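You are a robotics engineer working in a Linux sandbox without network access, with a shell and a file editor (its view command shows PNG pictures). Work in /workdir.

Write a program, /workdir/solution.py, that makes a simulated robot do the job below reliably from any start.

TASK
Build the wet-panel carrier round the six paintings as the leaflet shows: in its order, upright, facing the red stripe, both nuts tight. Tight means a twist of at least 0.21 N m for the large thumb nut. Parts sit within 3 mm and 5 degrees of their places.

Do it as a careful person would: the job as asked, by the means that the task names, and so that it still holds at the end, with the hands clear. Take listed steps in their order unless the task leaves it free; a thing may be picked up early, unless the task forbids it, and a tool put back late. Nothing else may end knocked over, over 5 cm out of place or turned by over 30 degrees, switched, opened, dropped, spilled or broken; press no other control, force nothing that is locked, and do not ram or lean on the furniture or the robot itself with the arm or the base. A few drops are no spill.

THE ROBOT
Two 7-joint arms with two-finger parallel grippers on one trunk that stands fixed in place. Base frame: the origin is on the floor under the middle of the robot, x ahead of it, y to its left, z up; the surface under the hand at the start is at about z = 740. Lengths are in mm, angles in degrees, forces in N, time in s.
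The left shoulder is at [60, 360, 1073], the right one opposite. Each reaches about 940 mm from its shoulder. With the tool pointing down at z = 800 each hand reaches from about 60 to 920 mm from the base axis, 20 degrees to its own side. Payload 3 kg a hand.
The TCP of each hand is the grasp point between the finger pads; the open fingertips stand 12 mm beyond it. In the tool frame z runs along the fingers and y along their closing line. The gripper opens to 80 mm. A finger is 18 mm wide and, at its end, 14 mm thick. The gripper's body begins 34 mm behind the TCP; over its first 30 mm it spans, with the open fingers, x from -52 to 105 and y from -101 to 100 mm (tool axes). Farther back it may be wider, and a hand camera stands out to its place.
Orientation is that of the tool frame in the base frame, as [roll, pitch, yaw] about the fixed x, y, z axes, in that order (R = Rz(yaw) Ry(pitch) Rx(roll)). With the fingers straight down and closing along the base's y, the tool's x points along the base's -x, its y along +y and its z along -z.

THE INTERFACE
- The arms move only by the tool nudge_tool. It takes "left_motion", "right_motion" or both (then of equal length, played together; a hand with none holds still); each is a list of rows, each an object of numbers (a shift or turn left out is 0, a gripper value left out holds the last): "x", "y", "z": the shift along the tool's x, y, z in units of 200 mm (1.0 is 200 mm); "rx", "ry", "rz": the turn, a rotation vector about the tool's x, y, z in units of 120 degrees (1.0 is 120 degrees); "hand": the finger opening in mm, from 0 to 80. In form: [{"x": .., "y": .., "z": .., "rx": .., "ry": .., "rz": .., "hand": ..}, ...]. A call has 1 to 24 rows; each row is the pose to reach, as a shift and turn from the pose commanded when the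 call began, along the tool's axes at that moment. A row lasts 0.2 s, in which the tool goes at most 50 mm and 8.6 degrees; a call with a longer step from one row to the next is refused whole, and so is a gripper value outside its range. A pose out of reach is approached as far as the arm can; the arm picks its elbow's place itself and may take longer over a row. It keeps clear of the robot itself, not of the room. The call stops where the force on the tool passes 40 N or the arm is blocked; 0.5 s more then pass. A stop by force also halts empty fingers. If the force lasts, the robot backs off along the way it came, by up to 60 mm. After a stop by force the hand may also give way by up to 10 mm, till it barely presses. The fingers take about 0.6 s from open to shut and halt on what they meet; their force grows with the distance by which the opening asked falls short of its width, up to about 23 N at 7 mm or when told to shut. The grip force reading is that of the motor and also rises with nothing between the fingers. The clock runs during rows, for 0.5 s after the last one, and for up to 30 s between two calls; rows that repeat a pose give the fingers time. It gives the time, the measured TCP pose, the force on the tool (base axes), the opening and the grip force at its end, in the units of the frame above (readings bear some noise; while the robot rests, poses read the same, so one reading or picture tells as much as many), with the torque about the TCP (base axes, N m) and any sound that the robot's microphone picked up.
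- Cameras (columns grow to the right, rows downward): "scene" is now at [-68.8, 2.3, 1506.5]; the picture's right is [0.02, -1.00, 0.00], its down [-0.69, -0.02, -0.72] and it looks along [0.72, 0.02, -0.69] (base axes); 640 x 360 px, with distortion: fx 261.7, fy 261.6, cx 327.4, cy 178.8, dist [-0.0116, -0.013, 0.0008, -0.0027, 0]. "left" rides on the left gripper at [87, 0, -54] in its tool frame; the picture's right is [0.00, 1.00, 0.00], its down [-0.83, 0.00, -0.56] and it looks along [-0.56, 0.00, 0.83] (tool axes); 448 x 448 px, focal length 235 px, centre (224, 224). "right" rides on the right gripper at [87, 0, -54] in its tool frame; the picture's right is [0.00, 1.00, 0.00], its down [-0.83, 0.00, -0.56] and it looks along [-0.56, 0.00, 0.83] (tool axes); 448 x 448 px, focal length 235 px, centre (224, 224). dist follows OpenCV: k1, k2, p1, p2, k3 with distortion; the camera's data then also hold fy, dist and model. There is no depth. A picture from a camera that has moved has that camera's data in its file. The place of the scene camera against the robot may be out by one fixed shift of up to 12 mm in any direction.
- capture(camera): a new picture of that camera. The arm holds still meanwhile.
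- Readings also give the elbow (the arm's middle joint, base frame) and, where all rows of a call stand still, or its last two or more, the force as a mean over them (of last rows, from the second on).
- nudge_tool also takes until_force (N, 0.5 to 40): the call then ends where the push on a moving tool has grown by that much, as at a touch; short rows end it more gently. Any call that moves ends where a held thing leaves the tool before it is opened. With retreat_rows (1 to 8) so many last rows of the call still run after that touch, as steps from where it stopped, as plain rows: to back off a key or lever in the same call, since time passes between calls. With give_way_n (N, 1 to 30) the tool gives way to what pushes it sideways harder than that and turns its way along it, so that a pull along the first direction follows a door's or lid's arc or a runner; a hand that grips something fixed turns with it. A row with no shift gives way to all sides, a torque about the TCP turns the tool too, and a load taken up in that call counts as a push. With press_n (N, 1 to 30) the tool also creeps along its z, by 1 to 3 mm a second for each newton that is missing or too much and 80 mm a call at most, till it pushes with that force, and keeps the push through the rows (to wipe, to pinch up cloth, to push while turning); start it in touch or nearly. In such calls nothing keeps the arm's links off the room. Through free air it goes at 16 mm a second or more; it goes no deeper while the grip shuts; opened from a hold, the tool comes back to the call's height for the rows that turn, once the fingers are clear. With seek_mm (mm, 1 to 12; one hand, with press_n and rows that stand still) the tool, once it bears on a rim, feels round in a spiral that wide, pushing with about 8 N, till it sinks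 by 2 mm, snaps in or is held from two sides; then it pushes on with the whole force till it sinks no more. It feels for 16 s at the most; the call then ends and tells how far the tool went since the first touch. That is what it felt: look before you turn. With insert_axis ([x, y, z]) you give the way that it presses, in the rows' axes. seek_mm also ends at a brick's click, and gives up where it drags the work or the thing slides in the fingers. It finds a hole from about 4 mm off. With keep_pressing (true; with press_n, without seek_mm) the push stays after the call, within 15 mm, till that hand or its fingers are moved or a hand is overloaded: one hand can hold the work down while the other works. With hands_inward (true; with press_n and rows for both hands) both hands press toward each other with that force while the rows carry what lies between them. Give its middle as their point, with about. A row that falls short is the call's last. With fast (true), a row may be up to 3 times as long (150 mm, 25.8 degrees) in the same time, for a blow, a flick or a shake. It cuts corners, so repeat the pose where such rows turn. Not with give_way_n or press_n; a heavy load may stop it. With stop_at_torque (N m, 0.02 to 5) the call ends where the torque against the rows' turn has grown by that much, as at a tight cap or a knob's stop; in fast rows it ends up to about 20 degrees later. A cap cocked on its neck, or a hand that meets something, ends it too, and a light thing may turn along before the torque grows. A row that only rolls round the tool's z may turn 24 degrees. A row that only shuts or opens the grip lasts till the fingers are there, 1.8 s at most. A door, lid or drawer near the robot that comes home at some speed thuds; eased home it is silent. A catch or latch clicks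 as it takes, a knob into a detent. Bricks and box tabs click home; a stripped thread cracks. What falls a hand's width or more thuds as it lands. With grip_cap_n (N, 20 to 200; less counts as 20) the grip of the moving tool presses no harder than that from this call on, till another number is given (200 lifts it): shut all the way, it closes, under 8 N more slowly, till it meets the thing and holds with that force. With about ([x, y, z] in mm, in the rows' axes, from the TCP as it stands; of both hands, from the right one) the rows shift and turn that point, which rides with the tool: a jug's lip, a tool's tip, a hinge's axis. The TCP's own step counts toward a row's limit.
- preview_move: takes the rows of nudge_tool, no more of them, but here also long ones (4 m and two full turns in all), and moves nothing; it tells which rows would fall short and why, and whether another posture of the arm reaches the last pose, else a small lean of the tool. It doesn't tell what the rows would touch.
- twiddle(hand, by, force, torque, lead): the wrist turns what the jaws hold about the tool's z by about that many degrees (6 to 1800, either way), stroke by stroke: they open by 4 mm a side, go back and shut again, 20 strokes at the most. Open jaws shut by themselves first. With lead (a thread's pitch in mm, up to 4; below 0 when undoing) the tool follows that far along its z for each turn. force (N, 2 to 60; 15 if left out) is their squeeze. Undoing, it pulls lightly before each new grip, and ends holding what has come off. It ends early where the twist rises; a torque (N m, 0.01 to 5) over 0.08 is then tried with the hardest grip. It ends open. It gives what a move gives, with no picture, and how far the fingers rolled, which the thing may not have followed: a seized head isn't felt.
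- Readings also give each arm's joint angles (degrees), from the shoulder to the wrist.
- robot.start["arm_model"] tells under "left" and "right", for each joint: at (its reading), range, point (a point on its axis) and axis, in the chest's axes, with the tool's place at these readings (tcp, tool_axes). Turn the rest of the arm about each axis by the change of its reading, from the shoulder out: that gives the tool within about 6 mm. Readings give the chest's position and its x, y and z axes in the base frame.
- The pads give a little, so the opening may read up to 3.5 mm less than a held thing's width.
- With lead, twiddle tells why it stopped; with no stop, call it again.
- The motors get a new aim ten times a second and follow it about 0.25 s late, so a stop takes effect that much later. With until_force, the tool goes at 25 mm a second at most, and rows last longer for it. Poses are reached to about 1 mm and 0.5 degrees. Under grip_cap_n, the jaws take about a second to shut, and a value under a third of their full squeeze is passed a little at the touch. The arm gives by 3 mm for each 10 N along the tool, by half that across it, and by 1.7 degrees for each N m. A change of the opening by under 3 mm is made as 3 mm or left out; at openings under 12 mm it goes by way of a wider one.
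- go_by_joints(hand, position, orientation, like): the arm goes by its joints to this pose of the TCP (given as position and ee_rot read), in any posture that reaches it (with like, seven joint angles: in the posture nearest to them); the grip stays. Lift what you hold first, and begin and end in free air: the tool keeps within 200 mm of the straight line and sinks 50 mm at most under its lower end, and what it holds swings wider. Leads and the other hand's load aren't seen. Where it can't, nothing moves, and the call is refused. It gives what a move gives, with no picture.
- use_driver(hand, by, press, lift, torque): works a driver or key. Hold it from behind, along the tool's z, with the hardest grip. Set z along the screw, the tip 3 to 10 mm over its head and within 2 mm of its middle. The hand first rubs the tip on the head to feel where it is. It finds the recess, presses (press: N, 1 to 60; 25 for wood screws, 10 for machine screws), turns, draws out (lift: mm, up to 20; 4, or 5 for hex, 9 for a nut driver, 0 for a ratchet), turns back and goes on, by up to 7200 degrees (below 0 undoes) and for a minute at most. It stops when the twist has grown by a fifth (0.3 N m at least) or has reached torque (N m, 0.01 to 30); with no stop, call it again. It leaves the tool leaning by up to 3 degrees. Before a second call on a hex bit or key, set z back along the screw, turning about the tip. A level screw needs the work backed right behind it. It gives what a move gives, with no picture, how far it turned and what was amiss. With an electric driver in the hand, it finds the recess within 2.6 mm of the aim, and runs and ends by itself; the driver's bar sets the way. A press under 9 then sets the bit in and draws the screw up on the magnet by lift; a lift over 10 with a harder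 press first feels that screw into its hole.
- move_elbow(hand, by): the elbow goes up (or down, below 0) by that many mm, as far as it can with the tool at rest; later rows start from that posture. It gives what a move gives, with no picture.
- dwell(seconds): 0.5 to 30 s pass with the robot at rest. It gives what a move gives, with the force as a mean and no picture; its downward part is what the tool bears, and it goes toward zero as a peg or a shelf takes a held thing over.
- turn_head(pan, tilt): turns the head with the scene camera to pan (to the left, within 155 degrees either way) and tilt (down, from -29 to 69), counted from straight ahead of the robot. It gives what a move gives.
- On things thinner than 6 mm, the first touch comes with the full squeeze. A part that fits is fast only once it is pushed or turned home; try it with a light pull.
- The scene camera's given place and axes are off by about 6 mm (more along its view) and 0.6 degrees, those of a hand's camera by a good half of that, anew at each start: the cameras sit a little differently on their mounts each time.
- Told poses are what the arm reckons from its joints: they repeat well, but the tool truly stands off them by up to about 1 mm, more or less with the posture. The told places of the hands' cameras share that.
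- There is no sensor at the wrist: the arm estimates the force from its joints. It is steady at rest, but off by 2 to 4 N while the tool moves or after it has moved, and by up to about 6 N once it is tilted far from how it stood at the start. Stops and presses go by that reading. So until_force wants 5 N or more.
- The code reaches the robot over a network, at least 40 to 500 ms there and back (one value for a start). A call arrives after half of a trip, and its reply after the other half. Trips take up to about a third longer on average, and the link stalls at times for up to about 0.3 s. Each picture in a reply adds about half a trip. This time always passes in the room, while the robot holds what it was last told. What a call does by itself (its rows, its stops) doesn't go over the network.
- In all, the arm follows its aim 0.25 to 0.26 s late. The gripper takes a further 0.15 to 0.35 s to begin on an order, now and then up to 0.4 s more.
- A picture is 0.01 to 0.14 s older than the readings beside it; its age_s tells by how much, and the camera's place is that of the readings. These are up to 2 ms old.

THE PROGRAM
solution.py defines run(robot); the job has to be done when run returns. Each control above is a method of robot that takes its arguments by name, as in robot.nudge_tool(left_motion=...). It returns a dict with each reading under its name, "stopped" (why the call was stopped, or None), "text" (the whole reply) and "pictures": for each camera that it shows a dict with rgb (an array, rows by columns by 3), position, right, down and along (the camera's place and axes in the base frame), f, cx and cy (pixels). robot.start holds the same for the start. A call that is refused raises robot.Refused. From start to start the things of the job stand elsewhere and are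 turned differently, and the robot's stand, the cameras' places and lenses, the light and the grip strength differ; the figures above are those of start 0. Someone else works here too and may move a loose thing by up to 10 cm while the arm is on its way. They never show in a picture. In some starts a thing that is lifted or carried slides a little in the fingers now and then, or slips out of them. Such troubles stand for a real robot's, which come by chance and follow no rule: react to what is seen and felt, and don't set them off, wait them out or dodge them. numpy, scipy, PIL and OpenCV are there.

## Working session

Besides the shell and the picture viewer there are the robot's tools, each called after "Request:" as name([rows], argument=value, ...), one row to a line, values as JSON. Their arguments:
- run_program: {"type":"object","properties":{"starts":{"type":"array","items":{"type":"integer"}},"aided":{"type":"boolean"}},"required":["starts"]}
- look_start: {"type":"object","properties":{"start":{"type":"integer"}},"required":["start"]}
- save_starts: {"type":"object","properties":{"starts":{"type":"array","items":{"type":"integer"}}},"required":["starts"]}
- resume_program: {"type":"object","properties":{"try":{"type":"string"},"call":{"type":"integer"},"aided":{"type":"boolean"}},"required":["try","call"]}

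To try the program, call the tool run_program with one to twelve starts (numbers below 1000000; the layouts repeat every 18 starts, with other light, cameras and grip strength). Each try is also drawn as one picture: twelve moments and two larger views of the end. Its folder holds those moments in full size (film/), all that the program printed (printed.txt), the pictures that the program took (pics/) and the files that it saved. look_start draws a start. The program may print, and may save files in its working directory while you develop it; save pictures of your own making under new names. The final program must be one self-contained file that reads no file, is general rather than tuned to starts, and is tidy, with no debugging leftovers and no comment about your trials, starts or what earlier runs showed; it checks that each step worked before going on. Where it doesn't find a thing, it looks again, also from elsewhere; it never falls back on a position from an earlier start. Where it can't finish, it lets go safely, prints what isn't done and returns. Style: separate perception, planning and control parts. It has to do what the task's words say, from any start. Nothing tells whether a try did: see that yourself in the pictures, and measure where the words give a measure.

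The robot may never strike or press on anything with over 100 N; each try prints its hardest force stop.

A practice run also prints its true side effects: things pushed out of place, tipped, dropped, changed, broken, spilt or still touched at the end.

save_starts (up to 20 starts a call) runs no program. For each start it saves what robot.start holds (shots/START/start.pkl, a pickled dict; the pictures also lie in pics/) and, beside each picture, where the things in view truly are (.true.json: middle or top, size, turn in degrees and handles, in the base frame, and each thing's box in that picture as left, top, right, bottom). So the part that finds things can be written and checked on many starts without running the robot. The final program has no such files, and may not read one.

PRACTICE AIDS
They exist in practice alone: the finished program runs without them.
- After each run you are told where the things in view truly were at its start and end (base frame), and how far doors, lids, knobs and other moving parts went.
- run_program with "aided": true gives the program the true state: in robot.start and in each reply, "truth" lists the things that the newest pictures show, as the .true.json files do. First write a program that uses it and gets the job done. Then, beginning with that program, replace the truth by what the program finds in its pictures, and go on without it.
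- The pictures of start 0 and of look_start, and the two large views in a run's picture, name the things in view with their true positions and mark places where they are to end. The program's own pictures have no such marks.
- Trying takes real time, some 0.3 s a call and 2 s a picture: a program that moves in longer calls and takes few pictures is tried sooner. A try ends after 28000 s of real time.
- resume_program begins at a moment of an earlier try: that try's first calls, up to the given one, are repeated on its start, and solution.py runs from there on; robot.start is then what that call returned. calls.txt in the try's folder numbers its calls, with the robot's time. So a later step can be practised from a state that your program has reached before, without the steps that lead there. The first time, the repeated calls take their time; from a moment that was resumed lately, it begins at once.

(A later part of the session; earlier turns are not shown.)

```bash
cd /workdir; cat src/g_bench.py; grep -n "SLIDES\|SHIFTED\|REGRIPPED\|STILL" src/*.py
```

```text
# =====================================================================================
# Perception: keeping track while the hands work
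# =====================================================================================

# A way in which a held part may have slid: how far down, how far round that to search, and how much better it has to
# fit to be believed. A panel is seen edge-on, so that its slides are easily mistaken, and a wall's grooves repeat.
Slide = namedtuple("Slide", "sunk spans doubt", defaults=(0, (0,) * 6, 0.0))
STILL, SHIFTED, TURNING = Slide(), Slide(0, (12, 0, 0, 0, 0, 0), 0.03), (9, 0, 9, 0, 12, 0)
SINKING = [STILL, *(Slide(sunk, doubt=0.04) for sunk in range(3, 22, 3))]
SLIDES = {"nut": SINKING + [Slide(sunk, TURNING, 0.12) for sunk in (0, 10)],
          "wall": SINKING + [Slide(sunk, (4, *TURNING[1:]), 0.12) for sunk in (0, 10)],
          "guard": [STILL, Slide(0, TURNING, 0.35)],
          "painting": [STILL, *(Slide(sunk, doubt=0.15) for sunk in range(4, 29, 3)), *(Slide(sunk, TURNING, 0.25) for sunk in (0, 12))]}
SLIDES["bar"] = SLIDES["nut"] + [SHIFTED]
SLIDES["handle"] = SLIDES["bar"] + [Slide(0, (2, 0, 0, 20, 0, 0), 0.08)]
REGRIPPED = [STILL, Slide(0, (2, 0, 0, 0, 0, 0), 0.03), SHIFTED._replace(doubt=0.25)]


class Bench:
    """What is known of the things on the table, and the looks that keep it true."""

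    # Poses of the left hand to look over the table from: x, y, z, yaw and lean. The right hand's mirror them.
    TOURS = (((470, 480, 1080, 0, -15), (700, 540, 1080, -60, -15), (720, 270, 1080, -80, -15),
              (470, 140, 1080, -20, -15), (640, 140, 1080, 70, -15), (600, 230, 1110, -15, 15)),
             ((560, 600, 1060, -45, -10), (760, 420, 1060, -130, -15), (560, 300, 1060, 0, -25),
              (660, 150, 1060, -40, -12), (480, 200, 1060, -75, -15), (620, 330, 1060, 90, -15)))
    TILES = list(itertools.product((500, 820), range(-560, 561, 280)))
    # How far the six values of a pose may be off: for a part in its holder, in the fingers, and on the floor.
    PLAY = {"wall": (0.3, 0.5, 0, 0, 0, 0.3), "guard": (3, 0.4, 0, 1.5, 0, 0.4), "painting": (3, 0.4, 0, 1.5, 0, 0.4)}
    HELD = {"wall": (2, 0.4, 2, 0.7, 2, 0.6), "guard": (0.15, 0.3, 0.2, 0.5, 0.2, 0.5), "painting": (1.2, 0.2, 1, 0.5, 0.8, 0.5),
            "bar": (1, 0.3, 1, 0.5, 1, 0.3), "handle": (1, 0.3, 1, 0.5, 1, 0.3), "nut": (0.6, 0.2, 0.35, 0.1, 0.7, 0)}
    SEATED = {"wall": (0.4, 0.3, 0.1, 0.1, 0.3, 0.1), "bar": (0.7, 0.7, 0.1, 0, 0, 0.4), "handle": (0.7, 0.7, 0.1, 0, 0, 0.4)}
    # The share of a held part's edges that has to show. Behind the long parts lie many edges that run as theirs do.
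    SHOWN = {"bar": 0.45, "handle": 0.62}

    def __init__(self, arms):
        self.arms, self.parts, self.area, self.front = arms, [], None, None
        self.doubted, self.lost, self.unchecked, self.alarms = set(), {}, set(), []

    @property
    def floor(self):
        return floor_of(self.parts)

    def room(self, hand, *without):
        return Room(hand, [part for part in self.parts if part not in without], self.arms.tools, self.arms.gaps, self.front)

    def park(self, hand):
        if np.abs(self.arms.tools[hand] - PARK[hand]).max() > 3:
            self.arms.travel(self.room(hand), PARK[hand])

    def tour(self, poses):
        views = []
        for hand in HANDS:
            self.park(other(hand))
            for x, y, z, yaw, lean in poses:
                self.arms.travel(self.room(hand), tool_pose(x, y * SIDE[hand], z, yaw * SIDE[hand], lean), 80)
                views.append(self.arms.picture(hand))
        return views

    def survey(self):
        """Looks over the whole table, and once more from elsewhere if something isn't found."""
        views = []
        for poses in self.TOURS:
            views += self.tour(poses)
            if self.parts:
                missing = [part.name for part in self.catch_up(views)]
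            else:
                parts, missing = first_scene(views)
                if not missing:
                    self.parts, (self.area, self.front) = parts, table_area(views, parts)
            note("survey", missing, self)  #dbg
            if not missing:
                return
        raise Missing("can't make out the " + ", ".join(missing))

    def catch_up(self, views):
        """Fits the known things anew, and looks for those that have gone or fallen. Returns the ones not found."""
        self.unchecked.update(of_kind(self.lost, *SMALL))
        strays = [part for part in self.parts
                  if (part in self.lost if part.parent else part.kind in SLABS or tilt_of(part.pose) > ASKEW)]
        gone = follow_up(views, [part for part in self.parts if part not in strays])
        strays += [wall for wall in of_kind(self.parts, "wall") if wall.parent is self.floor and self.floor not in gone
                   and wall not in strays and support(views, self.parts, wall)[0] < 0.45]
        for part in strays + of_kind(gone, *SMALL):
            last = self.lost.get(part, part.world())
            spots = [last[:2, 3]] + sorted(map(np.array, self.TILES), key=lambda tile: np.linalg.norm(tile - last[:2, 3]))
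            found = find_fallen(views, self.parts, part, last, spots, 230)
            note("fallen", part, found, views, self)  #dbg
            gone = [thing for thing in gone if thing is not part] + [part] * (not found)
        self.lost = {part: pose for part, pose in self.lost.items() if part in gone}
        return gone

    def inspect(self, part):
        """Looks closely, and from several sides, at a part that has fallen and at the things round it."""
        self.unchecked.discard(part)
        target, views = middle_of(part), []
        hand = min(HANDS, key=lambda hand: np.linalg.norm(target - shoulder(hand)))
        self.park(other(hand))
        for heading in np.multiply((-90, 0, 90, 180), -SIDE[hand]):
            for pose in itertools.islice(viewpoints(self.room(hand), target, heading), 1):
                self.arms.travel(self.room(hand), pose, 80)
                views.append(self.arms.picture(hand))
        for base in bases_of(self.parts):
            if base is not part and np.linalg.norm(middle_of(base) - target) < 230:
                refind(views, self.parts, base)
        found = len(views) > 1 and find_fallen(views, self.parts, part, part.pose, [target[:2]], 140)
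        note("fallen", part, found, views, self)  #dbg
        if not found:
            raise Missing(f"the {part.name} isn't where it was")

    def sight(self, hand, part, shift=6.0, turn=3.0):
        """Fits a part from just above it. Trouble if it isn't where it was; less will do once a survey has borne it out."""
        views, base = [self.arms.picture(hand)], part.base
        before = base.pose, part.pose
        if part.kind in LONG:
            search_along(views, self.parts, part)
        else:
            search(views, self.parts, base, sliding(base, shift, turn), (1, 1, 1, 1, 1, 0.6))
        freedoms = {base: sliding(base)}
        if part is not base:
            search(views, self.parts, part, np.multiply(self.PLAY[part.kind], (2, 0, 0, 2.7, 0, 0)), (0.7, 1, 1, 0.4, 1, 1))
            freedoms[part] = self.PLAY[part.kind]
        refine(views, self.parts, freedoms)
        note("sight", part, before, views, self)  #dbg
        if support(views, self.parts, part)[0] < (0.35 if part in self.doubted else 0.53 if part is base else 0.6):
            base.pose, part.pose = before
            self.doubted.add(part)
            self.lost[part] = part.world()
            raise Missing(f"the {part.name} isn't where it was")
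        self.doubted.discard(part)
        return views

    def check_along(self, hand, part):
        """Trouble if a long part between the fingers has been moved along its length, which they can't feel."""
        pose, views = part.pose, [self.arms.picture(hand)]
        search_along(views, self.parts, part)
        shift, part.pose = np.linalg.norm((part.pose - pose)[:2, 3]), pose
        note("along", part, shift)  #dbg
        if shift > 7 and self.alarm(views[0], part) <= 2:
            raise Trouble(f"the {part.name} has been moved")

    def check_loose(self, views):
        """Trouble if a small part that the views should show well has gone."""
        for part in loose(self.parts):
            pose = part.pose
            if support(views, self.parts, part)[1] > 10:
                search(views, self.parts, part, sliding(part, 5, 2), (1, 1, 1, 1, 1, 1))
                share, part.pose = support(views, self.parts, part)[0], pose
                note("loose", part, share)  #dbg
                if share < 0.2 and self.alarm(views[0], part) == 1:
                    raise Missing(f"the {part.name} has been moved")

    def alarm(self, view, part):
        """Counts how often a part has seemed gone from this place, seen from here. Each time it was found there after all."""
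        self.alarms.append(np.r_[part.pose[:3, 3], view.eye[:3, 3]])
        return np.sum(np.linalg.norm(self.alarms - self.alarms[-1], axis=1) < 10)

    def fit_held(self, hand, part, gripped, slides=None):
        """Fits a part in the fingers, where it was gripped or has slid to since. Returns the views."""
        views, answers = [self.arms.picture(hand)], []
        down, usual = -self.arms.tools[hand][2, :3], support(views, self.parts, part)[1]
        for sunk, spans, doubt in slides or SLIDES[part.kind]:
            part.pose = frame(*sunk * down) @ gripped
            for _ in range(2 * any(spans)):
                search(views, self.parts, part, spans, (1.5 if spans[2] else 0.4, 1, 1.5, 1, 0.8, 1))
            start = part.pose
            refine(views, self.parts, {part: self.HELD[part.kind]}, tolerances=(2.5, 1.5, 1.0))
            share, amount = support(views, self.parts, part)
            answers.append((share * amount / max(amount, 0.8 * usual, 1) - doubt, start, part.pose))
        share, part.pose, _ = max(answers, key=lambda answer: answer[0])
        note("held", part, gripped, answers, self)  #dbg
        if share < self.SHOWN.get(part.kind, 0.2):
            raise Trouble(f"it doesn't show how the {part.name} hangs in the fingers")
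        return views

    def fit_over(self, views, part, base):
        """Fits a held part together with the thing that it is to go on, so that the camera's errors cancel."""
        freedoms = {part: self.HELD[part.kind], base: sliding(base, 1.5, 0.7), views[0]: VIEW_SLACK}
        freedoms.update({thing: self.SEATED[thing.kind] for thing in of_kind(self.parts, *self.SEATED)
                         if thing.parent is base and thing.kind != part.kind})
        before = part.pose, base.pose  #dbg
        refine(views, self.parts, freedoms, tolerances=(2.5, 1.5, 1.0, 0.7))
        note("over", part, base, before, views, self)  #dbg

    def fit_touch(self, hand, part, drop):
        """Takes in that a held part hangs lower than it seemed. A picture's error lies mostly along its line of sight."""
        sight = part.pose[:3, 3] - CAMERA_MOUNT[:3, 3]
        part.pose = frame(*sight * drop / -(self.arms.tools[hand][2, :3] @ sight)) @ part.pose

    def check_floor(self, views, shift=5.0, turn=2.0):
        """Finds the floor in a hand's views, which tell its turn less well than its place. Trouble if it isn't near where it was."""
        floor, pose, answers = self.floor, self.floor.pose, []
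        for span, slack, doubt in ((0, 0.2, 0), (turn, 1, 0.05)):
            floor.pose = pose
            search(views, self.parts, floor, sliding(floor, shift, span), (0.8, 0.8, 1, 1, 1, 0.4))
            refine(views, self.parts, {floor: sliding(floor, 2, slack)})
            answers.append((support(views, self.parts, *moving_parts(self.parts, [floor]))[0] - doubt, floor.pose))
        share, floor.pose = max(answers, key=lambda answer: answer[0])
        note("floor", floor, pose, share)  #dbg
        if share < 0.35:
            floor.pose = pose
            raise Missing("the floor isn't where it was")

    def seat_miss(self, hand, part, seat):
        """How far above its seat a part stands that has been let go, in mm at its higher end; infinite if not there."""
        views = [self.arms.picture(hand)]
        self.check_floor(views, 2.5, 1.0)
        answers = []
        for height in (0, 10, 30):
            part.pose = raised(seat, height)
            if height:
                search(views, self.parts, part, (1.2, 0, 10, 0, 4, 0), (0.6, 1, 1, 1, 1, 1))
            refine(views, self.parts, {part: (0.5, 0.4, 1.5, 0.3, 0.8, 0.3 * (part.kind != "nut"))}, tolerances=(1.5, 1.0))
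            answers.append((support(views, self.parts, part)[0] - 0.1 * (height > 0), part.pose))
        share, pose = max(answers, key=lambda answer: answer[0])
        note("seat", part, seat, answers)  #dbg
        part.pose = seat
        ends = apply(pose, box_corners(np.array(part.shape.bounds) * [1, 1, 0]))
        return ends[:, 2].max() - seat[2, 3] if share > 0.5 else np.inf

    def fit_nut(self, hand, nut):
        """Finds the floor again, which turning drags a little, and how high a nut stands on its rod."""
        views = [self.arms.picture(hand)]
        self.check_floor(views)
        search(views, self.parts, nut, (0, 0, 4, 0, 0, 0), (1, 1, 0.4, 1, 1, 1))
        refine(views, self.parts, {nut: (0, 0, 2, 0, 0, 0), self.floor: sliding(self.floor, 1, 0.5)})
        note("nutfit", nut, views, self)  #dbg

    def mouth(self, seat):
        """A panel's pose with its lower edge in the mouths of its grooves, as the two walls really stand."""
        walls = [wall for wall in of_kind(self.parts, "wall") if wall.parent is self.floor]
        ends = [apply(wall.pose, (8 - GROOVE_DEPTH, seat[1, 3] * np.sign(wall.pose[0, 0]), WALL_HEIGHT)) for wall in walls]
        line = (ends[1] - ends[0]) * np.sign((ends[1] - ends[0])[0] * seat[0, 0])
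        return self.floor.pose @ frame(*np.mean(ends, 0), np.degrees(np.arctan2(line[1], line[0])))
src/g_bench.py:10:STILL, SHIFTED, TURNING = Slide(), Slide(0, (12, 0, 0, 0, 0, 0), 0.03), (9, 0, 9, 0, 12, 0)
src/g_bench.py:11:SINKING = [STILL, *(Slide(sunk, doubt=0.04) for sunk in range(3, 22, 3))]
src/g_bench.py:12:SLIDES = {"nut": SINKING + [Slide(sunk, TURNING, 0.12) for sunk in (0, 10)],
src/g_bench.py:14:          "guard": [STILL, Slide(0, TURNING, 0.35)],
src/g_bench.py:15:          "painting": [STILL, *(Slide(sunk, doubt=0.15) for sunk in range(4, 29, 3)), *(Slide(sunk, TURNING, 0.25) for sunk in (0, 12))]}
src/g_bench.py:16:SLIDES["bar"] = SLIDES["nut"] + [SHIFTED]
src/g_bench.py:17:SLIDES["handle"] = SLIDES["bar"] + [Slide(0, (2, 0, 0, 20, 0, 0), 0.08)]
src/g_bench.py:18:REGRIPPED = [STILL, Slide(0, (2, 0, 0, 0, 0, 0), 0.03), SHIFTED._replace(doubt=0.25)]
src/g_bench.py:164:        for sunk, spans, doubt in slides or SLIDES[part.kind]:
src/h_job.py:387:        self.refit(hand, guard, slides=REGRIPPED)
src/h_job.py:393:            self.refit(hand, panel, floor, SLIDES[panel.kind] + [SHIFTED] * (attempt % 2))
src/h_job.py:423:        self.refit(hand, panel, bench.floor, [STILL])
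```

```bash
cd /workdir; cat src/b_vision.py; dev/n.sh 78 257 | sed -n '107,175p' | cut -c1-130 | grep -v "^over\|^hold" | head -50
```

```text
# =====================================================================================
# Perception: fitting poses to edges
# =====================================================================================

MOUNT_SLACK = (3.5, 3, 4, 0.35, 0.35, 0.35)


class Camera(Posed):
    """A camera's told place on its hand, and what has been learnt about how it really sits, as a pose in the tool frame."""

    def __init__(self, name, mount=CAMERA_MOUNT):
        self.name, self.mount, self.pose, self.slack = name, mount, np.eye(4), MOUNT_SLACK


class View(Posed):
    """One picture, with the state of both hands at its time."""

    def __init__(self, camera, picture, tools, gaps):
        self.camera, self.tools, self.gaps = camera, dict(tools), dict(gaps)
        self.focal = np.array([picture["f"], picture.get("fy", picture["f"])], float)
        self.centre = np.array([picture["cx"], picture["cy"]], float) - 0.5
        rgb = np.asarray(picture["rgb"])
        if "dist" in picture:
            matrix = np.array([[self.focal[0], 0, self.centre[0]], [0, self.focal[1], self.centre[1]], [0, 0, 1]])
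            rgb = cv2.undistort(rgb, matrix, np.asarray(picture["dist"], float))
        self.rgb = rgb.astype(np.float32)
        self.size = np.array(rgb.shape[1::-1])
        self.tool = self.tools[camera.name] = camera_pose(picture) @ inverse(camera.mount)
        self.pose = np.eye(4)
        self._mask_fingers()

    @property
    def eye(self):
        """The camera's pose: as told, with the mount's correction and this picture's own."""
        return self.tool @ self.camera.pose @ self.camera.mount @ self.pose

    def project(self, points, eye=None):
        local = apply(inverse(self.eye if eye is None else eye), points)
        depth = np.maximum(local[..., 2], 1.0)
        return local[..., :2] / depth[..., None] * self.focal + self.centre, depth

    def shows(self, pixels, margin=3):
        inside = ((pixels >= margin) & (pixels < self.size - 1 - margin)).all(-1)
        index = np.where(inside[..., None], np.round(pixels), 0).astype(int)
        return inside & self.free[index[..., 1], index[..., 0]]

    def sample(self, pixels, image=None):
        flat = np.asarray(pixels, np.float32).reshape(len(pixels), -1, 2)
        values = cv2.remap(self.rgb if image is None else image, flat[..., 0], flat[..., 1], cv2.INTER_LINEAR,
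                           borderMode=cv2.BORDER_REPLICATE)
        return values.reshape(pixels.shape[:-1] + values.shape[2:])

    def _mask_fingers(self):
        mask = np.zeros(self.rgb.shape[:2], np.uint8)
        for box in finger_boxes(self.gaps[self.camera.name]):
            pixels, _ = self.project(box_corners(box), self.camera.pose @ self.camera.mount)
            cv2.fillConvexPoly(mask, cv2.convexHull(np.round(pixels).astype(np.int32)), 1)
        mask[-40:] = 1
        self.free = cv2.dilate(mask, np.ones((7, 7), np.uint8)) == 0


def camera_pose(picture):
    pose = np.eye(4)
    pose[:3, :3] = Rotation.from_matrix(np.column_stack([picture[k] for k in ("right", "down", "along")])).as_matrix()
    pose[:3, 3] = picture["position"]
    return pose


def told_mount(tool, picture):
    """Where a picture puts its camera on the tool. About a millimetre off the usual place is the readings' own error."""
    offset = (inverse(tool @ CAMERA_MOUNT) @ camera_pose(picture))[:3, 3]
    return CAMERA_MOUNT @ frame(*offset * (np.abs(offset) > 1.2))


def box_corners(box):
    return np.array(list(itertools.product(*box.T)))


def hidden(points, view, parts):
    """Which of the points lie behind a part or behind the other hand."""
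    solids = [(part.world(view.tools), part.shape.boxes) for part in parts]
    solids += [(view.tools[hand], np.concatenate([finger_boxes(view.gaps[hand]), PALM_BOXES]))
               for hand in HANDS if hand != view.camera.name]
    blocked = np.zeros(len(points), bool)
    for pose, boxes in solids:
        back = inverse(pose)
        start = apply(back, points)
        ray = apply(back, view.eye[:3, 3]) - start
        ray[np.abs(ray) < 1e-6] = 1e-6
        hull = np.array([[boxes[:, 0].min(0), boxes[:, 1].max(0)]])
        near = np.flatnonzero(crosses(start, ray, hull) & ~blocked)
        blocked[near] = crosses(start[near], ray[near], boxes + [[0.15], [-0.15]])
    return blocked


def crosses(start, ray, boxes):
    ends = (boxes[None] - start[:, None, None]) / ray[:, None, None]
    enter, leave = ends.min(2).max(2), ends.max(2).min(2)
    return ((enter < leave) & (leave > 0) & (enter < 1)).any(1)


class Edges:
    """The pieces of edge that a view should show, and the contrast found across each of them."""

    STEP = 0.5

    def __init__(self, view, parts, scene, reach):
        self.view, self.parts = view, parts
        eye = view.eye[:3, 3]
        columns = []
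        for index, part in enumerate(parts):
            pose, pieces = part.world(view.tools), part.shape.pieces
            middle, along = apply(pose, pieces[:, :3]), pieces[:, 3:6] @ pose[:3, :3].T
            middle += pieces[:, 10:] * unit(np.cross(along, eye - middle) + 1e-9)
            columns.append(np.c_[middle, along * pieces[:, 6:7], pieces[:, 7:10] @ pose[:3, :3].T,
                                 apply(inverse(pose), middle), np.full(len(pieces), index)])
        table = np.vstack(columns)
        pixel, depth = view.project(table[:, :3])
        span = view.project(table[:, :3] + table[:, 3:6] / 2)[0] - view.project(table[:, :3] - table[:, 3:6] / 2)[0]
        length = np.linalg.norm(span, axis=1)
        keep = np.flatnonzero((depth > 25) & (length > 1.5) & view.shows(pixel - span * 0.4) & view.shows(pixel + span * 0.4))
        for shift in (-0.3, 0.3):
            keep = keep[~hidden(table[keep, :3] + shift * table[keep, 3:6], view, scene)]
        table, self.pixel, span, length = table[keep], pixel[keep], span[keep], length[keep]
        self.local, self.owner = table[:, 9:12], table[:, 12].astype(int)
        self.normal = span[:, ::-1] * [1, -1] / length[:, None]
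        self.offsets = np.arange(-reach, reach + 0.1, self.STEP)
        self.weight = np.minimum(length / 8, 1.0)
        self.contrast = np.zeros((len(keep), len(self.offsets)))
        if len(keep):
            self.weight *= np.where(self._crowded(), 0.15, 1.0)
            darker = ((view.project(table[:, :3] + table[:, 6:9])[0] - self.pixel) * self.normal).sum(1)
            self.contrast = self._contrast(span, np.sign(np.round(darker, 2)))

    def _crowded(self):
        """Pieces that run so close beside another that the two blur into one."""
        first, second = cKDTree(self.pixel).query_pairs(9.0, output_type="ndarray").T
        across = np.abs(((self.pixel[first] - self.pixel[second]) * self.normal[first]).sum(1))
        close = (np.abs((self.normal[first] * self.normal[second]).sum(1)) > 0.95) & (across < 2.6) & (across > 0.15)
        crowded = np.zeros(len(self.pixel), bool)
        crowded[first[close]] = crowded[second[close]] = True
        return crowded

    def _contrast(self, span, darker):
        offsets = np.arange(self.offsets[0] - 2.5, self.offsets[-1] + 2.6, self.STEP)
        grid = (self.pixel[:, None, None] + offsets[None, :, None, None] * self.normal[:, None, None]
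                + np.linspace(-0.38, 0.38, 7)[None, None, :, None] * span[:, None, None])
        profile = self.view.sample(grid).mean(2)
        slope = gaussian_filter1d(profile, 0.6 / self.STEP, axis=1, order=1)[:, 5:-5] / self.STEP
        light, warm, green = np.moveaxis(slope @ OPPONENT, -1, 0)
        contrast = np.sqrt(light ** 2 + warm ** 2 + green ** 2)
        contrast *= np.where(light * darker[:, None] > 0, 0.2, 1.0)
        return contrast * np.sqrt(150 / (profile.mean((1, 2))[:, None] + 25))

    def misfit(self):
        """Where the pieces are now expected, as offsets from where they were looked for, and in the room."""
        points = np.zeros_like(self.local)
        for index, part in enumerate(self.parts):
            mine = self.owner == index
            points[mine] = apply(part.world(self.view.tools), self.local[mine])
        return ((self.view.project(points)[0] - self.pixel) * self.normal).sum(1), points

    def jacobian(self, points, item):
        """Change of those offsets with a twist of a part, a camera's mount or a view."""
        view, eye = self.view, self.view.eye
        local = apply(inverse(eye), points)
        scaled = self.normal * view.focal / local[:, 2:]
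        gradient = np.c_[scaled, -(scaled * local[:, :2]).sum(1) / local[:, 2]] @ eye[:3, :3].T
        if isinstance(item, Part):
            pose = view.tools[item.parent] @ pads(item.pose) if item.held else item.world(view.tools)
            gradient *= np.array([part.rides_on(item) for part in self.parts])[self.owner][:, None]
        else:
            pose = eye if item is view else view.tool @ view.camera.pose
            gradient *= -float(item is view or item is view.camera)
        return np.c_[gradient @ pose[:3, :3], np.radians(np.cross(points - pose[:3, 3], gradient)) @ pose[:3, :3]]

    def nearest(self, expected, tolerance):
        """Offset and sureness of the edge in the picture that best answers each piece."""
        contrast = self.contrast
        peak = (contrast[:, 1:-1] >= contrast[:, :-2]) & (contrast[:, 1:-1] > contrast[:, 2:])
        closeness = np.exp(-0.5 * ((self.offsets[1:-1] - expected[:, None]) / tolerance) ** 2)
        best = np.argmax(peak * np.sqrt(contrast[:, 1:-1]) * sureness(contrast[:, 1:-1]) * closeness, axis=1) + 1
        rows = np.arange(len(best))
        before, at, after = (contrast[rows, best + k] for k in (-1, 0, 1))
        fine = np.clip(0.5 * (after - before) / np.maximum(2 * at - before - after, 1e-6), -0.5, 0.5)
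        return self.offsets[best] + fine * self.STEP, sureness(at) * peak[rows, best - 1]


OPPONENT = np.array([[0.33, 0.8, 0.6], [0.34, 0.0, -1.2], [0.33, -0.8, 0.6]], np.float32)


def sureness(contrast):
    return contrast ** 2 / (contrast ** 2 + 25.0)


def moving_parts(scene, items):
    return [part for part in scene if any(part.rides_on(item) for item in items)]


def search(views, scene, part, spans, steps):
    """Moves the part to the best pose on a grid of twists in its own frame."""
    axes = [np.arange(-round(span / step), round(span / step) + 1) * step if span else [0.0]
            for span, step in zip(spans, steps)]
    twists = np.array(list(itertools.product(*axes)), np.float32)
    total = np.zeros(len(twists))
    for view in views:
        probe = Edges(view, moving_parts(scene, [part]), scene, 1)
        if not len(probe.pixel):
            continue
        rates = np.abs(probe.jacobian(probe.misfit()[1], part))
        edges = Edges(view, probe.parts, scene, int(np.clip(np.percentile(rates @ spans, 90) + 2, 4, 45)))
        rates = edges.jacobian(edges.misfit()[1], part).astype(np.float32) / edges.STEP
        blur = max(np.median(np.abs(rates) @ (np.array(steps) * (np.array(spans) > 0))) * 0.25, 0.7)
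        answer = gaussian_filter1d(sureness(edges.contrast / 1.5), blur, axis=1)
        answer = (answer - answer.mean(1, keepdims=True)) * edges.weight[:, None]
        answer[:, [0, -1]] = 0
        last = answer.shape[1] - 1
        for piece, rate in zip(answer, rates):
            total += piece[np.clip(twists @ rate + (last / 2 + 0.5), 0, last).astype(int)]
    part.shift(twists[np.argmax(total - 1e-6 * np.abs(twists).sum(1))].astype(float))


def refine(views, scene, freedoms, tolerances=(2.0, 1.0, 0.7)):
    """Fits poses to the edges. freedoms gives, for each part, camera or view, how far its six values may be off."""
    items = list(freedoms)
    parts = moving_parts(scene, [item for item in items if isinstance(item, Part)])
    starts = [item.pose for item in items]
    spread = np.concatenate([freedoms[item] for item in items]).astype(float)
    loose = spread > 0
    prior = 1 / spread[loose] ** 2
    for tolerance in tolerances:
        all_edges = [Edges(view, parts, scene, int(2.5 * tolerance + 2)) for view in views]
        for _ in range(3):
            matrix = np.diag(prior)
            vector = -prior * np.concatenate([item.shift_since(start) for start, item in zip(starts, items)])[loose]
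            for edges in all_edges:
                if not len(edges.pixel):
                    continue
                expected, points = edges.misfit()
                found, sure = edges.nearest(expected, tolerance * 1.5)
                error = found - expected
                weight = edges.weight * sure / (1 + (error / (0.7 * tolerance)) ** 2) ** 2 / 0.5 ** 2
                rates = np.hstack([edges.jacobian(points, item) for item in items])[:, loose]
                matrix += rates.T @ (rates * weight[:, None])
                vector += rates.T @ (weight * error)
            step = np.zeros(len(spread))
            step[loose] = np.linalg.solve(matrix, vector)
            for item, twist in zip(items, step.reshape(-1, 6)):
                item.shift(twist)


def support(views, scene, *parts):
    """The share of the parts' edges that the views bear out, and how many pieces of edge they should show."""
    agreed = expected = 0.0
    for view in views:
        edges = Edges(view, parts, scene, 3)
        if len(edges.pixel):
            found, sure = edges.nearest(np.zeros(len(edges.pixel)), 1.0)
            agreed += (edges.weight * np.minimum(1.4 * sure, 1) * np.exp(-0.5 * (found / 0.8) ** 2)).sum()
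            expected += edges.weight.sum()
    return agreed / max(expected, 1.0), expected


def evidence(views, scene, *parts):
    """How many more of the parts' pieces of edge the views bear out than belie."""
    share, amount = support(views, scene, *parts)
    return (2 * share - 1) * amount


def search_along(views, scene, part):
    """Fits a long part that may also have been moved along its length."""
    start, answers = part.pose, []
    for shift in range(-108, 109, 12):
        part.pose = start @ frame(x=shift)
        search(views, scene, part, (7, 5, 0, 0, 0, 3), (0.7, 1, 1, 1, 1, 0.6))
        refine(views, scene, {part: (2, 2, 0.7, 0, 0.3, 2)}, tolerances=(2.5, 1.5, 1.0))
        answers.append((evidence(views, scene, part) - 4 * (shift != 0), part.shift_since(start)))
    part.pose = start @ from_twist(max(answers, key=lambda answer: answer[0])[1] * (1, 1, 0, 0, 0, 1))
!!!! trouble the guard doesn't enter its grooves ['assemble', 'seat_panel']
held guard k 1 [0.44 0.49] [-15.2 12.4 -16.8] T d[0.2 -0.4 3.9] yaw -0.1 tilt 10
caught guard 4.9
lowered guard 5.1 0.4 [-0. 0.5]
caught guard 5.0
lowered guard 5.4 0.3 [-0.3 0.8]
caught guard 4.5
lowered guard 5.4 0.4 [0.4 0.1]
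caught guard 4.5
lowered guard 4.9 0.5 [0.3 0.3]
caught guard 4.2
lowered guard 4.9 0.4 [0.6 0.1]
caught guard 3.8
lowered guard 4.4 0.7 [-0.4 -0.7]
caught guard 4.8
lowered guard 5.2 0.3 [0.1 0.6]
fallen guard True views 12 None [556. 379. 758.] tilt 0 [(61, 0.75), (52, 0.73)] [array([1.06, 0.94, -1.06, -1.06])] T d[0.7 -0.2 
survey [] ['floor', (0.79)] ['rack', (0.79)] ['rack', (0.75)] ['handle', (0.76)] ['bar', (0.87)] ['stand', (0.92)] ['stand', (0.86
 [('floor', 689, 61, -178), ('rack', 744, -197, -85), ('rack', 753, 328, -93), ('guard', 556, 379, -94), ('handle', 614, 282, 87),
== choice guard left 0.3 (180, 0) call 492
sight guard base [0.7 0.2 -0.4] own [0.81 32.14] T d[0.6 0.5 -0.] yaw -0.3 tilt 0
level guard -0.3
dipped guard True [0. 0.1 -0.]
slid guard 90 18.4
seat guard [(0.78, [-0.0, -0.2]), (0.65, [19.8, -3.9]), (0.68, [19.7, 3.0])]
confirm guard 0.3 T d[1.8 -0.2 0.] yaw -0.2 tilt 0
== choice purple painting right 3.3 (180, 0) call 527
sight purple painting base [0.3 0.2 -0.] own [-0.2 0. 0. -0. -0. -0.1] [0.96 30.01] T d[-0.2 0.2 0.] yaw -0.6 tilt 0
level purple painting -0.5
dipped purple painting True [-0.5 -0.1 0.2]
slid purple painting 108 0.3
seat purple painting [(0.86, [0.1, 0.1]), (0.77, [8.3, 0.0]), (0.63, [19.8, -1.9])]
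confirm purple painting 0.2 T d[0.9 -0.9 0.] yaw -0.2 tilt 0
== choice blue painting left 1.0 (0, 0) call 565
sight blue painting base [0.2 -0.1 0.2] own [-0.2 -0. 0. -0.2 0. -0.] [0.87 35.71] T d[0.7 0.2 0.] yaw 0.0 tilt 0
level blue painting -0.2
```

```bash
cd /workdir; ls runs | tail -25 | tr '\n' ' '; echo; ls runs/$(ls runs | tail -1) | head; cat dev/n.sh; for f in $(ls -d runs/0[6-7]*/*/printed.txt 2>/dev/null); do awk -v f=$f '/choice guard/{n++; first=1} /level guard/{ if(first){lv=$3; first=0; pend=1} } /dipped guard/{ if(pend){ if (lv<-2.5||lv>2.5||$3=="False") print f, lv, $3; pend=0} }' $f; done | head -40;  cat runs/0[6-7]*/*/printed.txt | grep -c "slid guard"
```

```text
073_start237 073_start239 073_start243 073_start244 073_start245 073_start246 073_start247 073_start248 073_start249 074_start227 075_start249 076_start249 077_start249 078_start227 078_start232 078_start237 078_start239 078_start250 078_start251 078_start252 078_start253 078_start254 078_start255 078_start256 078_start257 
area.pkl
c120.pkl
c155.pkl
c185.pkl
c231.pkl
c492.pkl
c527.pkl
c565.pkl
c602.pkl
c643.pkl
#!/bin/bash
# notes of run $1 (start $2), optional grep pattern $3
f=$(ls -d /workdir/runs/$(printf %03d $1)_start$2* | tail -1)
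grep '^N' $f/log.txt | sed -e 's/^N //' -e 's/  */ /g' -e 's/np.float64//g' -e 's/\[ /[/g' -e 's/ \]/]/g' | grep -E "${3:-.}"
0cat: 'runs/0[6-7]*/*/printed.txt': No such file or directory
```

```bash
cd /workdir; for f in $(ls runs/0[4-7]*/log.txt 2>/dev/null); do grep '^N' $f | sed -e 's/^N //' -e 's/  */ /g' | awk -v f=$f '/choice guard/{n++; first=1} /level guard/{ if(first){lv=$3; first=0; pend=1} } /dipped guard/{ if(pend){ if (lv<-2.5||lv>2.5||$3=="False") print f, lv, $3; pend=0} }' ; done | head -50;  cat runs/0[4-7]*/log.txt | grep -c "slid guard"
```

```text
runs/048_start116/log.txt 15.0 True
runs/048_start125/log.txt 0.2 False
runs/054_start145/log.txt 0.1 False
runs/063_start192/log.txt -10.6 True
runs/063_start192/log.txt -12.6 True
runs/070_start209/log.txt -8.0 False
runs/072_start233/log.txt 8.0 True
runs/078_start250/log.txt -10.2 False
runs/078_start252/log.txt 3.3 True
runs/078_start257/log.txt -9.0 False
290
```

```bash
cd /workdir; dev/n.sh 63 192 | grep -i "guard" | cut -c1-120 | head -50; echo; dev/n.sh 70 209 | grep -i -E "guard|trouble" | grep -v "^over"| cut -c1-120 | head -70
```

```text
== choice guard left 3.2 (180, 1.5) call 220
sight guard base [0.6 -2.3 0.] own [0.1 -0. -0. 1. -0. 0.1] [0.8 27.01] T d[0.8 -0.7 0.] yaw 0.1 tilt 0
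hold guard k 0 [0.72 0.72] [0. -0. -0.] T d[1.6 -0.9 0.3] yaw 0.2 tilt 0
hold guard k 0 [0.89 0.89] [-0. 0. -0.] T d[1.3 -1. -0.] yaw 0.2 tilt 0
hold guard k 0 [0.53 0.53] [-0. -0. 0.] T d[0.4 -3.5 1.3] yaw 0.8 tilt 0
held guard k 0 [0.44 0.44] [-0. -0. 0.] T d[-3.5 -2. 0.8] yaw 0.5 tilt 0
over guard [-0. 0.2 -0. -0. -0. 0.] 0.52 base [0.4 0.4 0.2] T d[-3.5 -1.8 0.8] yaw 0.1 tilt 0
level guard -0.9
hold guard k 0 [0.6 0.6] [0. -0. 0.] T d[-3.2 -2.3 -0.6] yaw 0.3 tilt 3
over guard [0. 0.2 -0. 0.4 0. 0.] 0.63 base [0. 0.5 -0.] T d[-3.2 -1.8 -0.6] yaw 0.2 tilt 3
hold guard k 0 [0.71 0.71] [0. -0. 0.] T d[-3.4 -1.7 -0.3] yaw 0.5 tilt 0
over guard [0. 0.2 -0. 0.2 0. 0.1] 0.75 base [-1.3 1.1 -0.6] T d[-3.4 -1.3 -0.3] yaw 0.3 tilt 0
dipped guard True [0. 0.1 -0.]
slid guard 93 16.9
seat guard [(0.83, [0.2, 0.1]), (0.78, [12.0, 0.0]), (0.76, [19.9, 3.0])]
confirm guard 0.3 T d[-4.6 -2. 17.] yaw 0.0 tilt 1
== choice guard right 3.4 (0, 1.5) call 272
sight guard base [0.3 0.5 -0.2] own [0.4 -0.1 -0. 0.4 -0. 0.1] [0.97 30.82] T d[0.3 0.4 0.] yaw 0.3 tilt 0
hold guard k 0 [0.94 0.94] [-0. 0. -0.] T d[-0.1 0.5 -0.4] yaw 0.3 tilt 0
hold guard k 0 [0.92 0.92] [0. -0. -0.] T d[-0.3 0.8 -0.2] yaw 0.4 tilt 0
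hold guard k 0 [0.94 0.94] [-0.1 -0. 0.] T d[0.5 0.5 -0.2] yaw 0.3 tilt 0
hold guard k 0 [0.93 0.93] [-0.1 -0. 0.] T d[-0.2 0.2 -0.4] yaw 0.0 tilt 0
over guard [-0. -0. 0. -0. 0. -0.1] 0.94 base [-0.4 0.6 -0.5] T d[-0.3 0.2 -0.4] yaw 0.0 tilt 0
level guard -10.6
held guard k 0 [0.44 0.44] [-0. 0. 0.] T d[-1.1 0.7 -11.] yaw -0.0 tilt 3
over guard [0. 0.1 0. 0.1 -0. 0.1] 0.55 base [0.2 -0.1 -0.2] T d[-1.2 1. -11.1] yaw 0.0 tilt 3
hold guard k 0 [0.56 0.56] [-0. 0. 0.] T d[-0.6 0.2 -10.4] yaw -0.2 tilt 0
over guard [-0. -0.1 0. -0.1 0. 0.1] 0.52 base [-0.1 0.4 -0.1] T d[-0.7 0.3 -10.4] yaw -0.2 tilt 0
dipped guard True [-0. -0.1 -0.]
slid guard 83 53.5
!!!! trouble the guard sticks in its grooves ['assemble', 'seat_panel', 'slide_down']
held guard k 1 [0.57 0.59] [-4.5 11.1 -2.4] T d[0.4 0.8 0.3] yaw 0.0 tilt 0
hold guard k 0 [0.86 0.86] [0.1 0. -0.] T d[0.7 0.7 1.1] yaw 0.0 tilt 3
hold guard k 0 [0.95 0.95] [0.1 0. 0.] T d[-0.1 0.6 0.6] yaw -0.1 tilt 2
lowered guard 1.4 0.3
== choice guard right 0.3 (0, 0) call 332
sight guard base [0.7 -1. -0.1] own [0.95 29.7] T d[0.5 0.5 0.] yaw 0.3 tilt 0
hold guard k 0 [0.87 0.87] [0. -0. 0.] T d[0.3 0.7 -1.2] yaw 0.2 tilt 0
hold guard k 0 [0.86 0.86] [0. 0. -0.] T d[0.1 -0.1 -0.6] yaw -0.1 tilt 0
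over guard [0. -0. -0. -0. -0. -0.1] 0.88 base [0.4 -0.2 -0.2] T d[0.1 -0.1 -0.6] yaw -0.1 tilt 0
level guard -12.6
held guard k 0 [0.47 0.47] [0. -0. 0.] T d[-0.7 0. -12.9] yaw 0.4 tilt 4
over guard [0. -0.1 -0. -0.1 -0. -0.] 0.5 base [-0.2 0.2 -0.1] T d[-0.7 0.1 -12.9] yaw 0.4 tilt 4
held guard k 1 [0.56 0.62] [-4. 9.7 -4.] T d[0.1 -0.1 -2.7] yaw -0.4 tilt 0
over guard [-0. -0. 0. -0.1 0. 0.] 0.94 base [-0.8 0.2 0.2] T d[0.1 -0. -2.7] yaw -0.4 tilt 0
dipped guard True [-6.6 0.1 14.3]
hold guard k 0 [0.85 0.85] [-0. 0. -0.] T d[0.7 0.3 -2.8] yaw -0.4 tilt 0
over guard [-0. -0. -0. -0.1 0. 0.1] 0.84 base [0.3 0.2 -0.3] T d[0.7 0.3 -2.8] yaw -0.3 tilt 0
level guard -11.2
hold guard k 0 [0.54 0.54] [-0.1 0. 0.] T d[0. 0.2 -14.1] yaw 0.5 tilt 1

== choice guard left 3.2 (180, 1.5) call 168
sight guard base [1.3 -0.3 -0.1] own [-0. 0.2 0. 0.6 -0. 0.2] [0.86 35.74] T d[-0.1 0.8 -0.] yaw -0.5 tilt 0
hold guard k 0 [0.91 0.91] [-0. 0. -0.1] T d[0.4 0.9 0.4] yaw -0.7 tilt 0
hold guard k 0 [0.88 0.88] [-0. 0. -0.1] T d[-0.2 0.9 0.] yaw -0.5 tilt 0
hold guard k 0 [0.81 0.81] [-0.1 0. 0.] T d[0.7 0.6 0.1] yaw -0.6 tilt 0
hold guard k 0 [0.91 0.91] [-0.1 0. -0.] T d[0.2 0.1 0.2] yaw 0.1 tilt 0
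level guard 0.2
hold guard k 0 [0.91 0.91] [-0.1 0. -0.] T d[0.5 -0.1 -0.4] yaw 0.1 tilt 4
hold guard k 0 [0.87 0.87] [-0.1 0. -0.] T d[0.8 0.1 -0.2] yaw -0.2 tilt 0
dipped guard True [0. -0.2 -0.]
slid guard 91 17.4
seat guard [(0.89, [0.1, -0.1]), (0.79, [-0.4, 4.0]), (0.58, [38.7, -2.9])]
confirm guard 0.1 T d[-0. 0.6 0.] yaw 0.0 tilt 0
== choice guard right 3.8 (0, 2) call 218
sight guard base [0.6 0.3 -0.1] own [-0.5 -0.2 -0. 0.2 -0. 0.1] [0.97 33.75] T d[-0.2 -0.5 0.] yaw 0.3 tilt 0
hold guard k 0 [0.95 0.95] [-0. 0. -0.1] T d[-0. -0.2 0.4] yaw 0.3 tilt 0
hold guard k 0 [0.66 0.66] [-0. -0. -0.] T d[-0.5 -0.3 -0.1] yaw 0.2 tilt 0
held guard k 1 [0.34 0.49] [12.1 4.4 0.] T d[-0.4 -13.1 -0.7] yaw 0.3 tilt 0
hold guard k 0 [0.59 0.59] [-0. 0. -0.] T d[-6.7 -11.7 -0.2] yaw -0.0 tilt 0
level guard -8.0
held guard k 0 [0.43 0.43] [-0. 0. 0.] T d[-6.7 -13.4 -6.6] yaw 0.0 tilt 11
held guard k 0 [0.44 0.44] [0. 0. -0.] T d[-6.9 -12.4 -7.5] yaw -0.1 tilt 9
dipped guard False [-0. -0. 0.]
held guard k 1 [0.34 0.38] [-8.3 3.8 -9.6] T d[-4.9 -7.3 0.2] yaw -0.5 tilt 9
level guard 0.7
hold guard k 0 [0.7 0.7] [-0. 0. 0.] T d[-4.9 -7.4 -0.1] yaw -0.3 tilt 3
hold guard k 0 [0.68 0.68] [0. -0. 0.] T d[-5. -7.3 -0.5] yaw -0.4 tilt 1
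dipped guard False [0. -0.2 -0.]
hold guard k 0 [0.69 0.69] [-0. 0. 0.] T d[-5.1 -7.4 -0.5] yaw -0.1 tilt 1
level guard 0.6
hold guard k 0 [0.7 0.7] [0. -0. 0.] T d[-5.2 -7.5 0.8] yaw -0.3 tilt 3
hold guard k 0 [0.71 0.71] [0. -0. 0.] T d[-4.5 -7.6 0.] yaw -0.6 tilt 1
dipped guard False [-0. 0. 0.]
hold guard k 0 [0.73 0.73] [-0. 0. -0.] T d[-4.7 -8.1 -0.2] yaw -0.3 tilt 1
level guard -0.3
held guard k 0 [0.45 0.45] [0. -0. -0.] T d[-4. -7.7 -0.1] yaw -0.1 tilt 3
hold guard k 0 [0.67 0.67] [0. -0. 0.] T d[-5.2 -7.4 -0.5] yaw 0.0 tilt 1
dipped guard False [0. -0.3 -0.]
hold guard k 0 [0.71 0.71] [-0. 0. -0.] T d[-4.2 -7.9 -0.2] yaw 0.4 tilt 1
level guard -0.1
hold guard k 0 [0.67 0.67] [0. -0. 0.] T d[-4.5 -8.2 0.3] yaw -0.5 tilt 4
hold guard k 0 [0.69 0.69] [0. -0. 0.] T d[-4.4 -7.4 -0.7] yaw 0.1 tilt 1
dipped guard False [0. -0.4 -0.]
!!!! trouble the guard doesn't enter its grooves ['assemble', 'seat_panel']
held guard k 0 [0.31 0.31] [0. 0. -0.] T d[-0.4 -8.8 -0.2] yaw 0.5 tilt 1
held guard k 0 [0.3 0.3] [0. -0. -0.] T d[-0.4 -8.5 -0.4] yaw 0.5 tilt 1
held guard k 0 [0.26 0.26] [-0. 0. 0.] T d[-0.3 -9.5 -0.5] yaw 0.5 tilt 1
lowered guard 0.5 0.2
== choice guard right 0.3 (0, 0) call 352
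sight guard base [1.6 -6.2 0.4] own [0.38 18.58] T d[6.1 -7.5 0.] yaw -0.1 tilt 0
!!!! trouble the guard isn't where it was ['assemble', 'take_guard', 'take', 'close_on', 'sight']
fallen guard True views 12 None [718. -374. 742.] tilt 90 [(56, 0.74), (55, 0.74)] [array([-0.02, -0.08, 0.02, -0.04])] 
 [('floor', 610, 152, -117), ('rack', 632, 483, -86), ('rack', 742, -87, -105), ('guard', 700, -374, -89), ('handle', 43
fallen guard False views 4 None [718. -374. 742.] tilt 90 [(10, 0.0), (10, 0.0)] [] T d[-162.6 292. 16.] yaw -1.2 tilt 0
!!!! trouble the guard isn't where it was ['recover', 'inspect']
fallen guard False views 12 None [718. -374. 742.] tilt 90 [(36, 0.72), (25, 0.6)] [] T d[-162.6 292. 16.] yaw -1.2 tilt
survey ['guard'] ['stand', (0.85)] ['floor', (0.78)] ['rack', (0.81)] ['rack', (0.82)] ['handle', (0.87)] ['bar', (0.75)
 [('floor', 610, 151, -117), ('rack', 632, 482, -86), ('rack', 742, -87, -105), ('guard', 700, -374, -89), ('handle', 43
fallen guard False views 24 None [718. -374. 742.] tilt 90 [(34, 0.82), (31, 0.76)] [] T d[-162.6 292. 16.] yaw -1.2 til
survey ['guard'] ['floor', (0.78)] ['rack', (0.8)] ['rack', (0.81)] ['handle', (0.87)] ['bar', (0.76)] ['stand', (0.87)]
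 [('floor', 610, 152, -117), ('rack', 632, 482, -86), ('rack', 742, -87, -105), ('guard', 700, -374, -89), ('handle', 43
!!!! trouble can't make out the guard ['survey']
fallen guard False views 12 None [718. -374. 742.] tilt 90 [(25, 0.74), (23, 0.61)] [] T d[-162.6 292. 16.] yaw -1.2 til
survey ['guard'] ['floor', (0.78)] ['rack', (0.82)] ['rack', (0.82)] ['handle', (0.87)] ['bar', (0.69)] ['stand', (0.84)
 [('floor', 610, 151, -117), ('rack', 632, 483, -86), ('rack', 742, -87, -105), ('guard', 700, -374, -89), ('handle', 43
fallen guard False views 24 None [718. -374. 742.] tilt 90 [(40, 0.75), (33, 0.71)] [] T d[-162.6 292. 16.] yaw -1.2 til
survey ['guard'] ['floor', (0.77)] ['rack', (0.81)] ['rack', (0.81)] ['handle', (0.88)] ['bar', (0.73)] ['stand', (0.86)
 [('floor', 609, 151, -117), ('rack', 632, 482, -86), ('rack', 742, -87, -105), ('guard', 700, -374, -89), ('handle', 43
!!!! trouble can't make out the guard ['survey']
```

```bash
cd /workdir; ls runs/078_start254 runs/078_start254/film; dev/n.sh 78 254 | cut -c1-200 | head -40
```

```text
runs/078_start254:
area.pkl
c108.pkl
calls.txt
film
film.png
front.pkl
helds.pkl
log.txt
pics
printed.txt
shots.pkl
solution.py

runs/078_start254/film:
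00_0s.png
01_25s.png
02_50s.png
03_73s.png
04_132s.png
05_170s.png
06_214s.png
07_266s.png
08_352s.png
09_464s.png
10_578s.png
11_698s.png
survey [] floor 0.82 rack 0.69 rack 0.65 handle 0.83 bar 0.87 stand 0.75 stand 0.73 nut 0.8 nut 0.79 [np.float32(0.39), np.float32(0.76)] leaflet 0.61
 [('floor', 723, 100, -75), ('rack', 723, -161, -64), ('rack', 725, 381, -96), ('handle', 535, 544, 96), ('bar', 561, 182, 84), ('stand', 794, -313, 79), ('stand', 748, 515, -84), ('nut', 647, -347, 0
plan [('bar', [-41, 10, 6]), ('floor', [-60, -25, -25])]
sight bar base [-0.4 -0.4 0.] own [0.84 65.18] T d[-0.3 -0.7 0.] yaw 0.1 tilt 0
along bar 0.2
hold bar k 0 [0.81 0.81] [-0.4 0.7 -0.1] T d[-0.3 -0.1 0.5] yaw 0.1 tilt 0
hold bar k 0 [0.81 0.81] [-0.5 0.7 -0.] T d[-0.6 -0.2 0.2] yaw -0.1 tilt 0
hold bar k 0 [0.81 0.81] [-0.5 0.8 -0.2] T d[-0.3 -0.4 0.] yaw -0.0 tilt 0
caught bar 0.2
hold bar k 0 [0.81 0.81] [-0.5 0.8 -0.3] T d[-0.2 -0.3 0.4] yaw 0.1 tilt 0
lowered bar 0.1 0.1 [0.2 0.]
sight bar base [0.5 -0. 0.1] own [0.82 65.35] T d[-0.1 -1.3 0.] yaw -0.1 tilt 0
sight floor base [1. -0. 0.1] own [0.89 159.67] T d[-0.1 -0.6 -0.5] yaw 0.1 tilt 0
sight floor base [0.6 -1.6 0.9] own [0.89 147.61] T d[-0.2 -0.8 -0.5] yaw -0.0 tilt 0
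sight floor base [0. -0.3 0.1] own [0.9 160.46] T d[0.1 -0.7 -0.5] yaw -0.1 tilt 0
sight floor base [0.6 0.3 -0.3] own [0.92 147.58] T d[0.3 -0.1 -0.5] yaw -0.1 tilt 0
== choice wall left 2.4 (90, 2) call 108
sight wall base [0.8 0.2 -0.1] own [0.2 0. 0. 0. 0. 0.1] [0.78 59.3] T d[0.9 -1. -0.5] yaw -0.3 tilt 0
hold wall k 0 [0.67 0.67] [-0.2 1.2 0.6] T d[1.2 -0.9 1.] yaw -0.2 tilt 0
!!!! trouble the left hand was stopped on its way ['assemble', 'seat_wall', 'reach', 'travel', 'swing']
fallen wall False views 12 stand [748. 515. 806.] tilt 0 [(-38, 0.29), (-40, 0.35)] [] T d[-114.8 -464.7 25.5] yaw 37.7 tilt 90
survey ['wall'] ['floor', (0.79)] ['rack', (0.74)] ['rack', (0.71)] ['handle', (0.84)] ['bar', (0.82)] ['stand', (0.83)] ['stand', (0.91)] ['nut', (0.87)] ['nut', (0.87)]
 [('floor', 660, 75, -99), ('rack', 723, -161, -64), ('rack', 725, 381, -96), ('handle', 535, 544, 96), ('bar', 520, 192, 90), ('stand', 795, -313, 79), ('stand', 748, 515, -84), ('nut', 647, -347, 0)
fallen wall False views 24 stand [748. 515. 806.] tilt 0 [(-51, 0.6), (-53, 0.61)] [] T d[-114.8 -464.7 25.5] yaw 37.8 tilt 90
survey ['wall'] ['floor', (0.78)] ['rack', (0.75)] ['rack', (0.7)] ['handle', (0.8)] ['bar', (0.81)] ['stand', (0.82)] ['stand', (0.9)] ['nut', (0.85)] ['nut', (0.83)]
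 [('floor', 660, 75, -99), ('rack', 723, -161, -64), ('rack', 725, 381, -96), ('handle', 536, 544, 96), ('bar', 520, 192, 90), ('stand', 794, -313, 79), ('stand', 748, 515, -84), ('nut', 647, -347, 0)
!!!! trouble can't make out the wall ['survey']
fallen wall False views 12 stand [748. 515. 806.] tilt 0 [(-21, 0.22), (-29, 0.33)] [] T d[-114.8 -464.7 25.5] yaw 37.7 tilt 90
survey ['wall'] ['floor', (0.79)] ['rack', (0.73)] ['rack', (0.7)] ['handle', (0.85)] ['bar', (0.82)] ['stand', (0.83)] ['stand', (0.89)] ['nut', (0.87)] ['nut', (0.86)]
 [('floor', 660, 75, -99), ('rack', 723, -161, -64), ('rack', 725, 381, -96), ('handle', 535, 544, 96), ('bar', 520, 192, 90), ('stand', 794, -313, 79), ('stand', 748, 515, -84), ('nut', 647, -347, 0)
fallen wall False views 24 stand [748. 515. 805.] tilt 0 [(-57, 0.58), (-64, 0.53)] [] T d[-114.9 -464.7 25.5] yaw 37.7 tilt 90
survey ['wall'] ['floor', (0.77)] ['rack', (0.75)] ['rack', (0.69)] ['handle', (0.81)] ['bar', (0.81)] ['stand', (0.82)] ['stand', (0.9)] ['nut', (0.85)] ['nut', (0.87)]
 [('floor', 660, 75, -99), ('rack', 723, -161, -64), ('rack', 725, 381, -96), ('handle', 535, 544, 96), ('bar', 520, 192, 90), ('stand', 794, -313, 79), ('stand', 748, 515, -84), ('nut', 647, -347, 0)
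!!!! trouble can't make out the wall ['survey']
```

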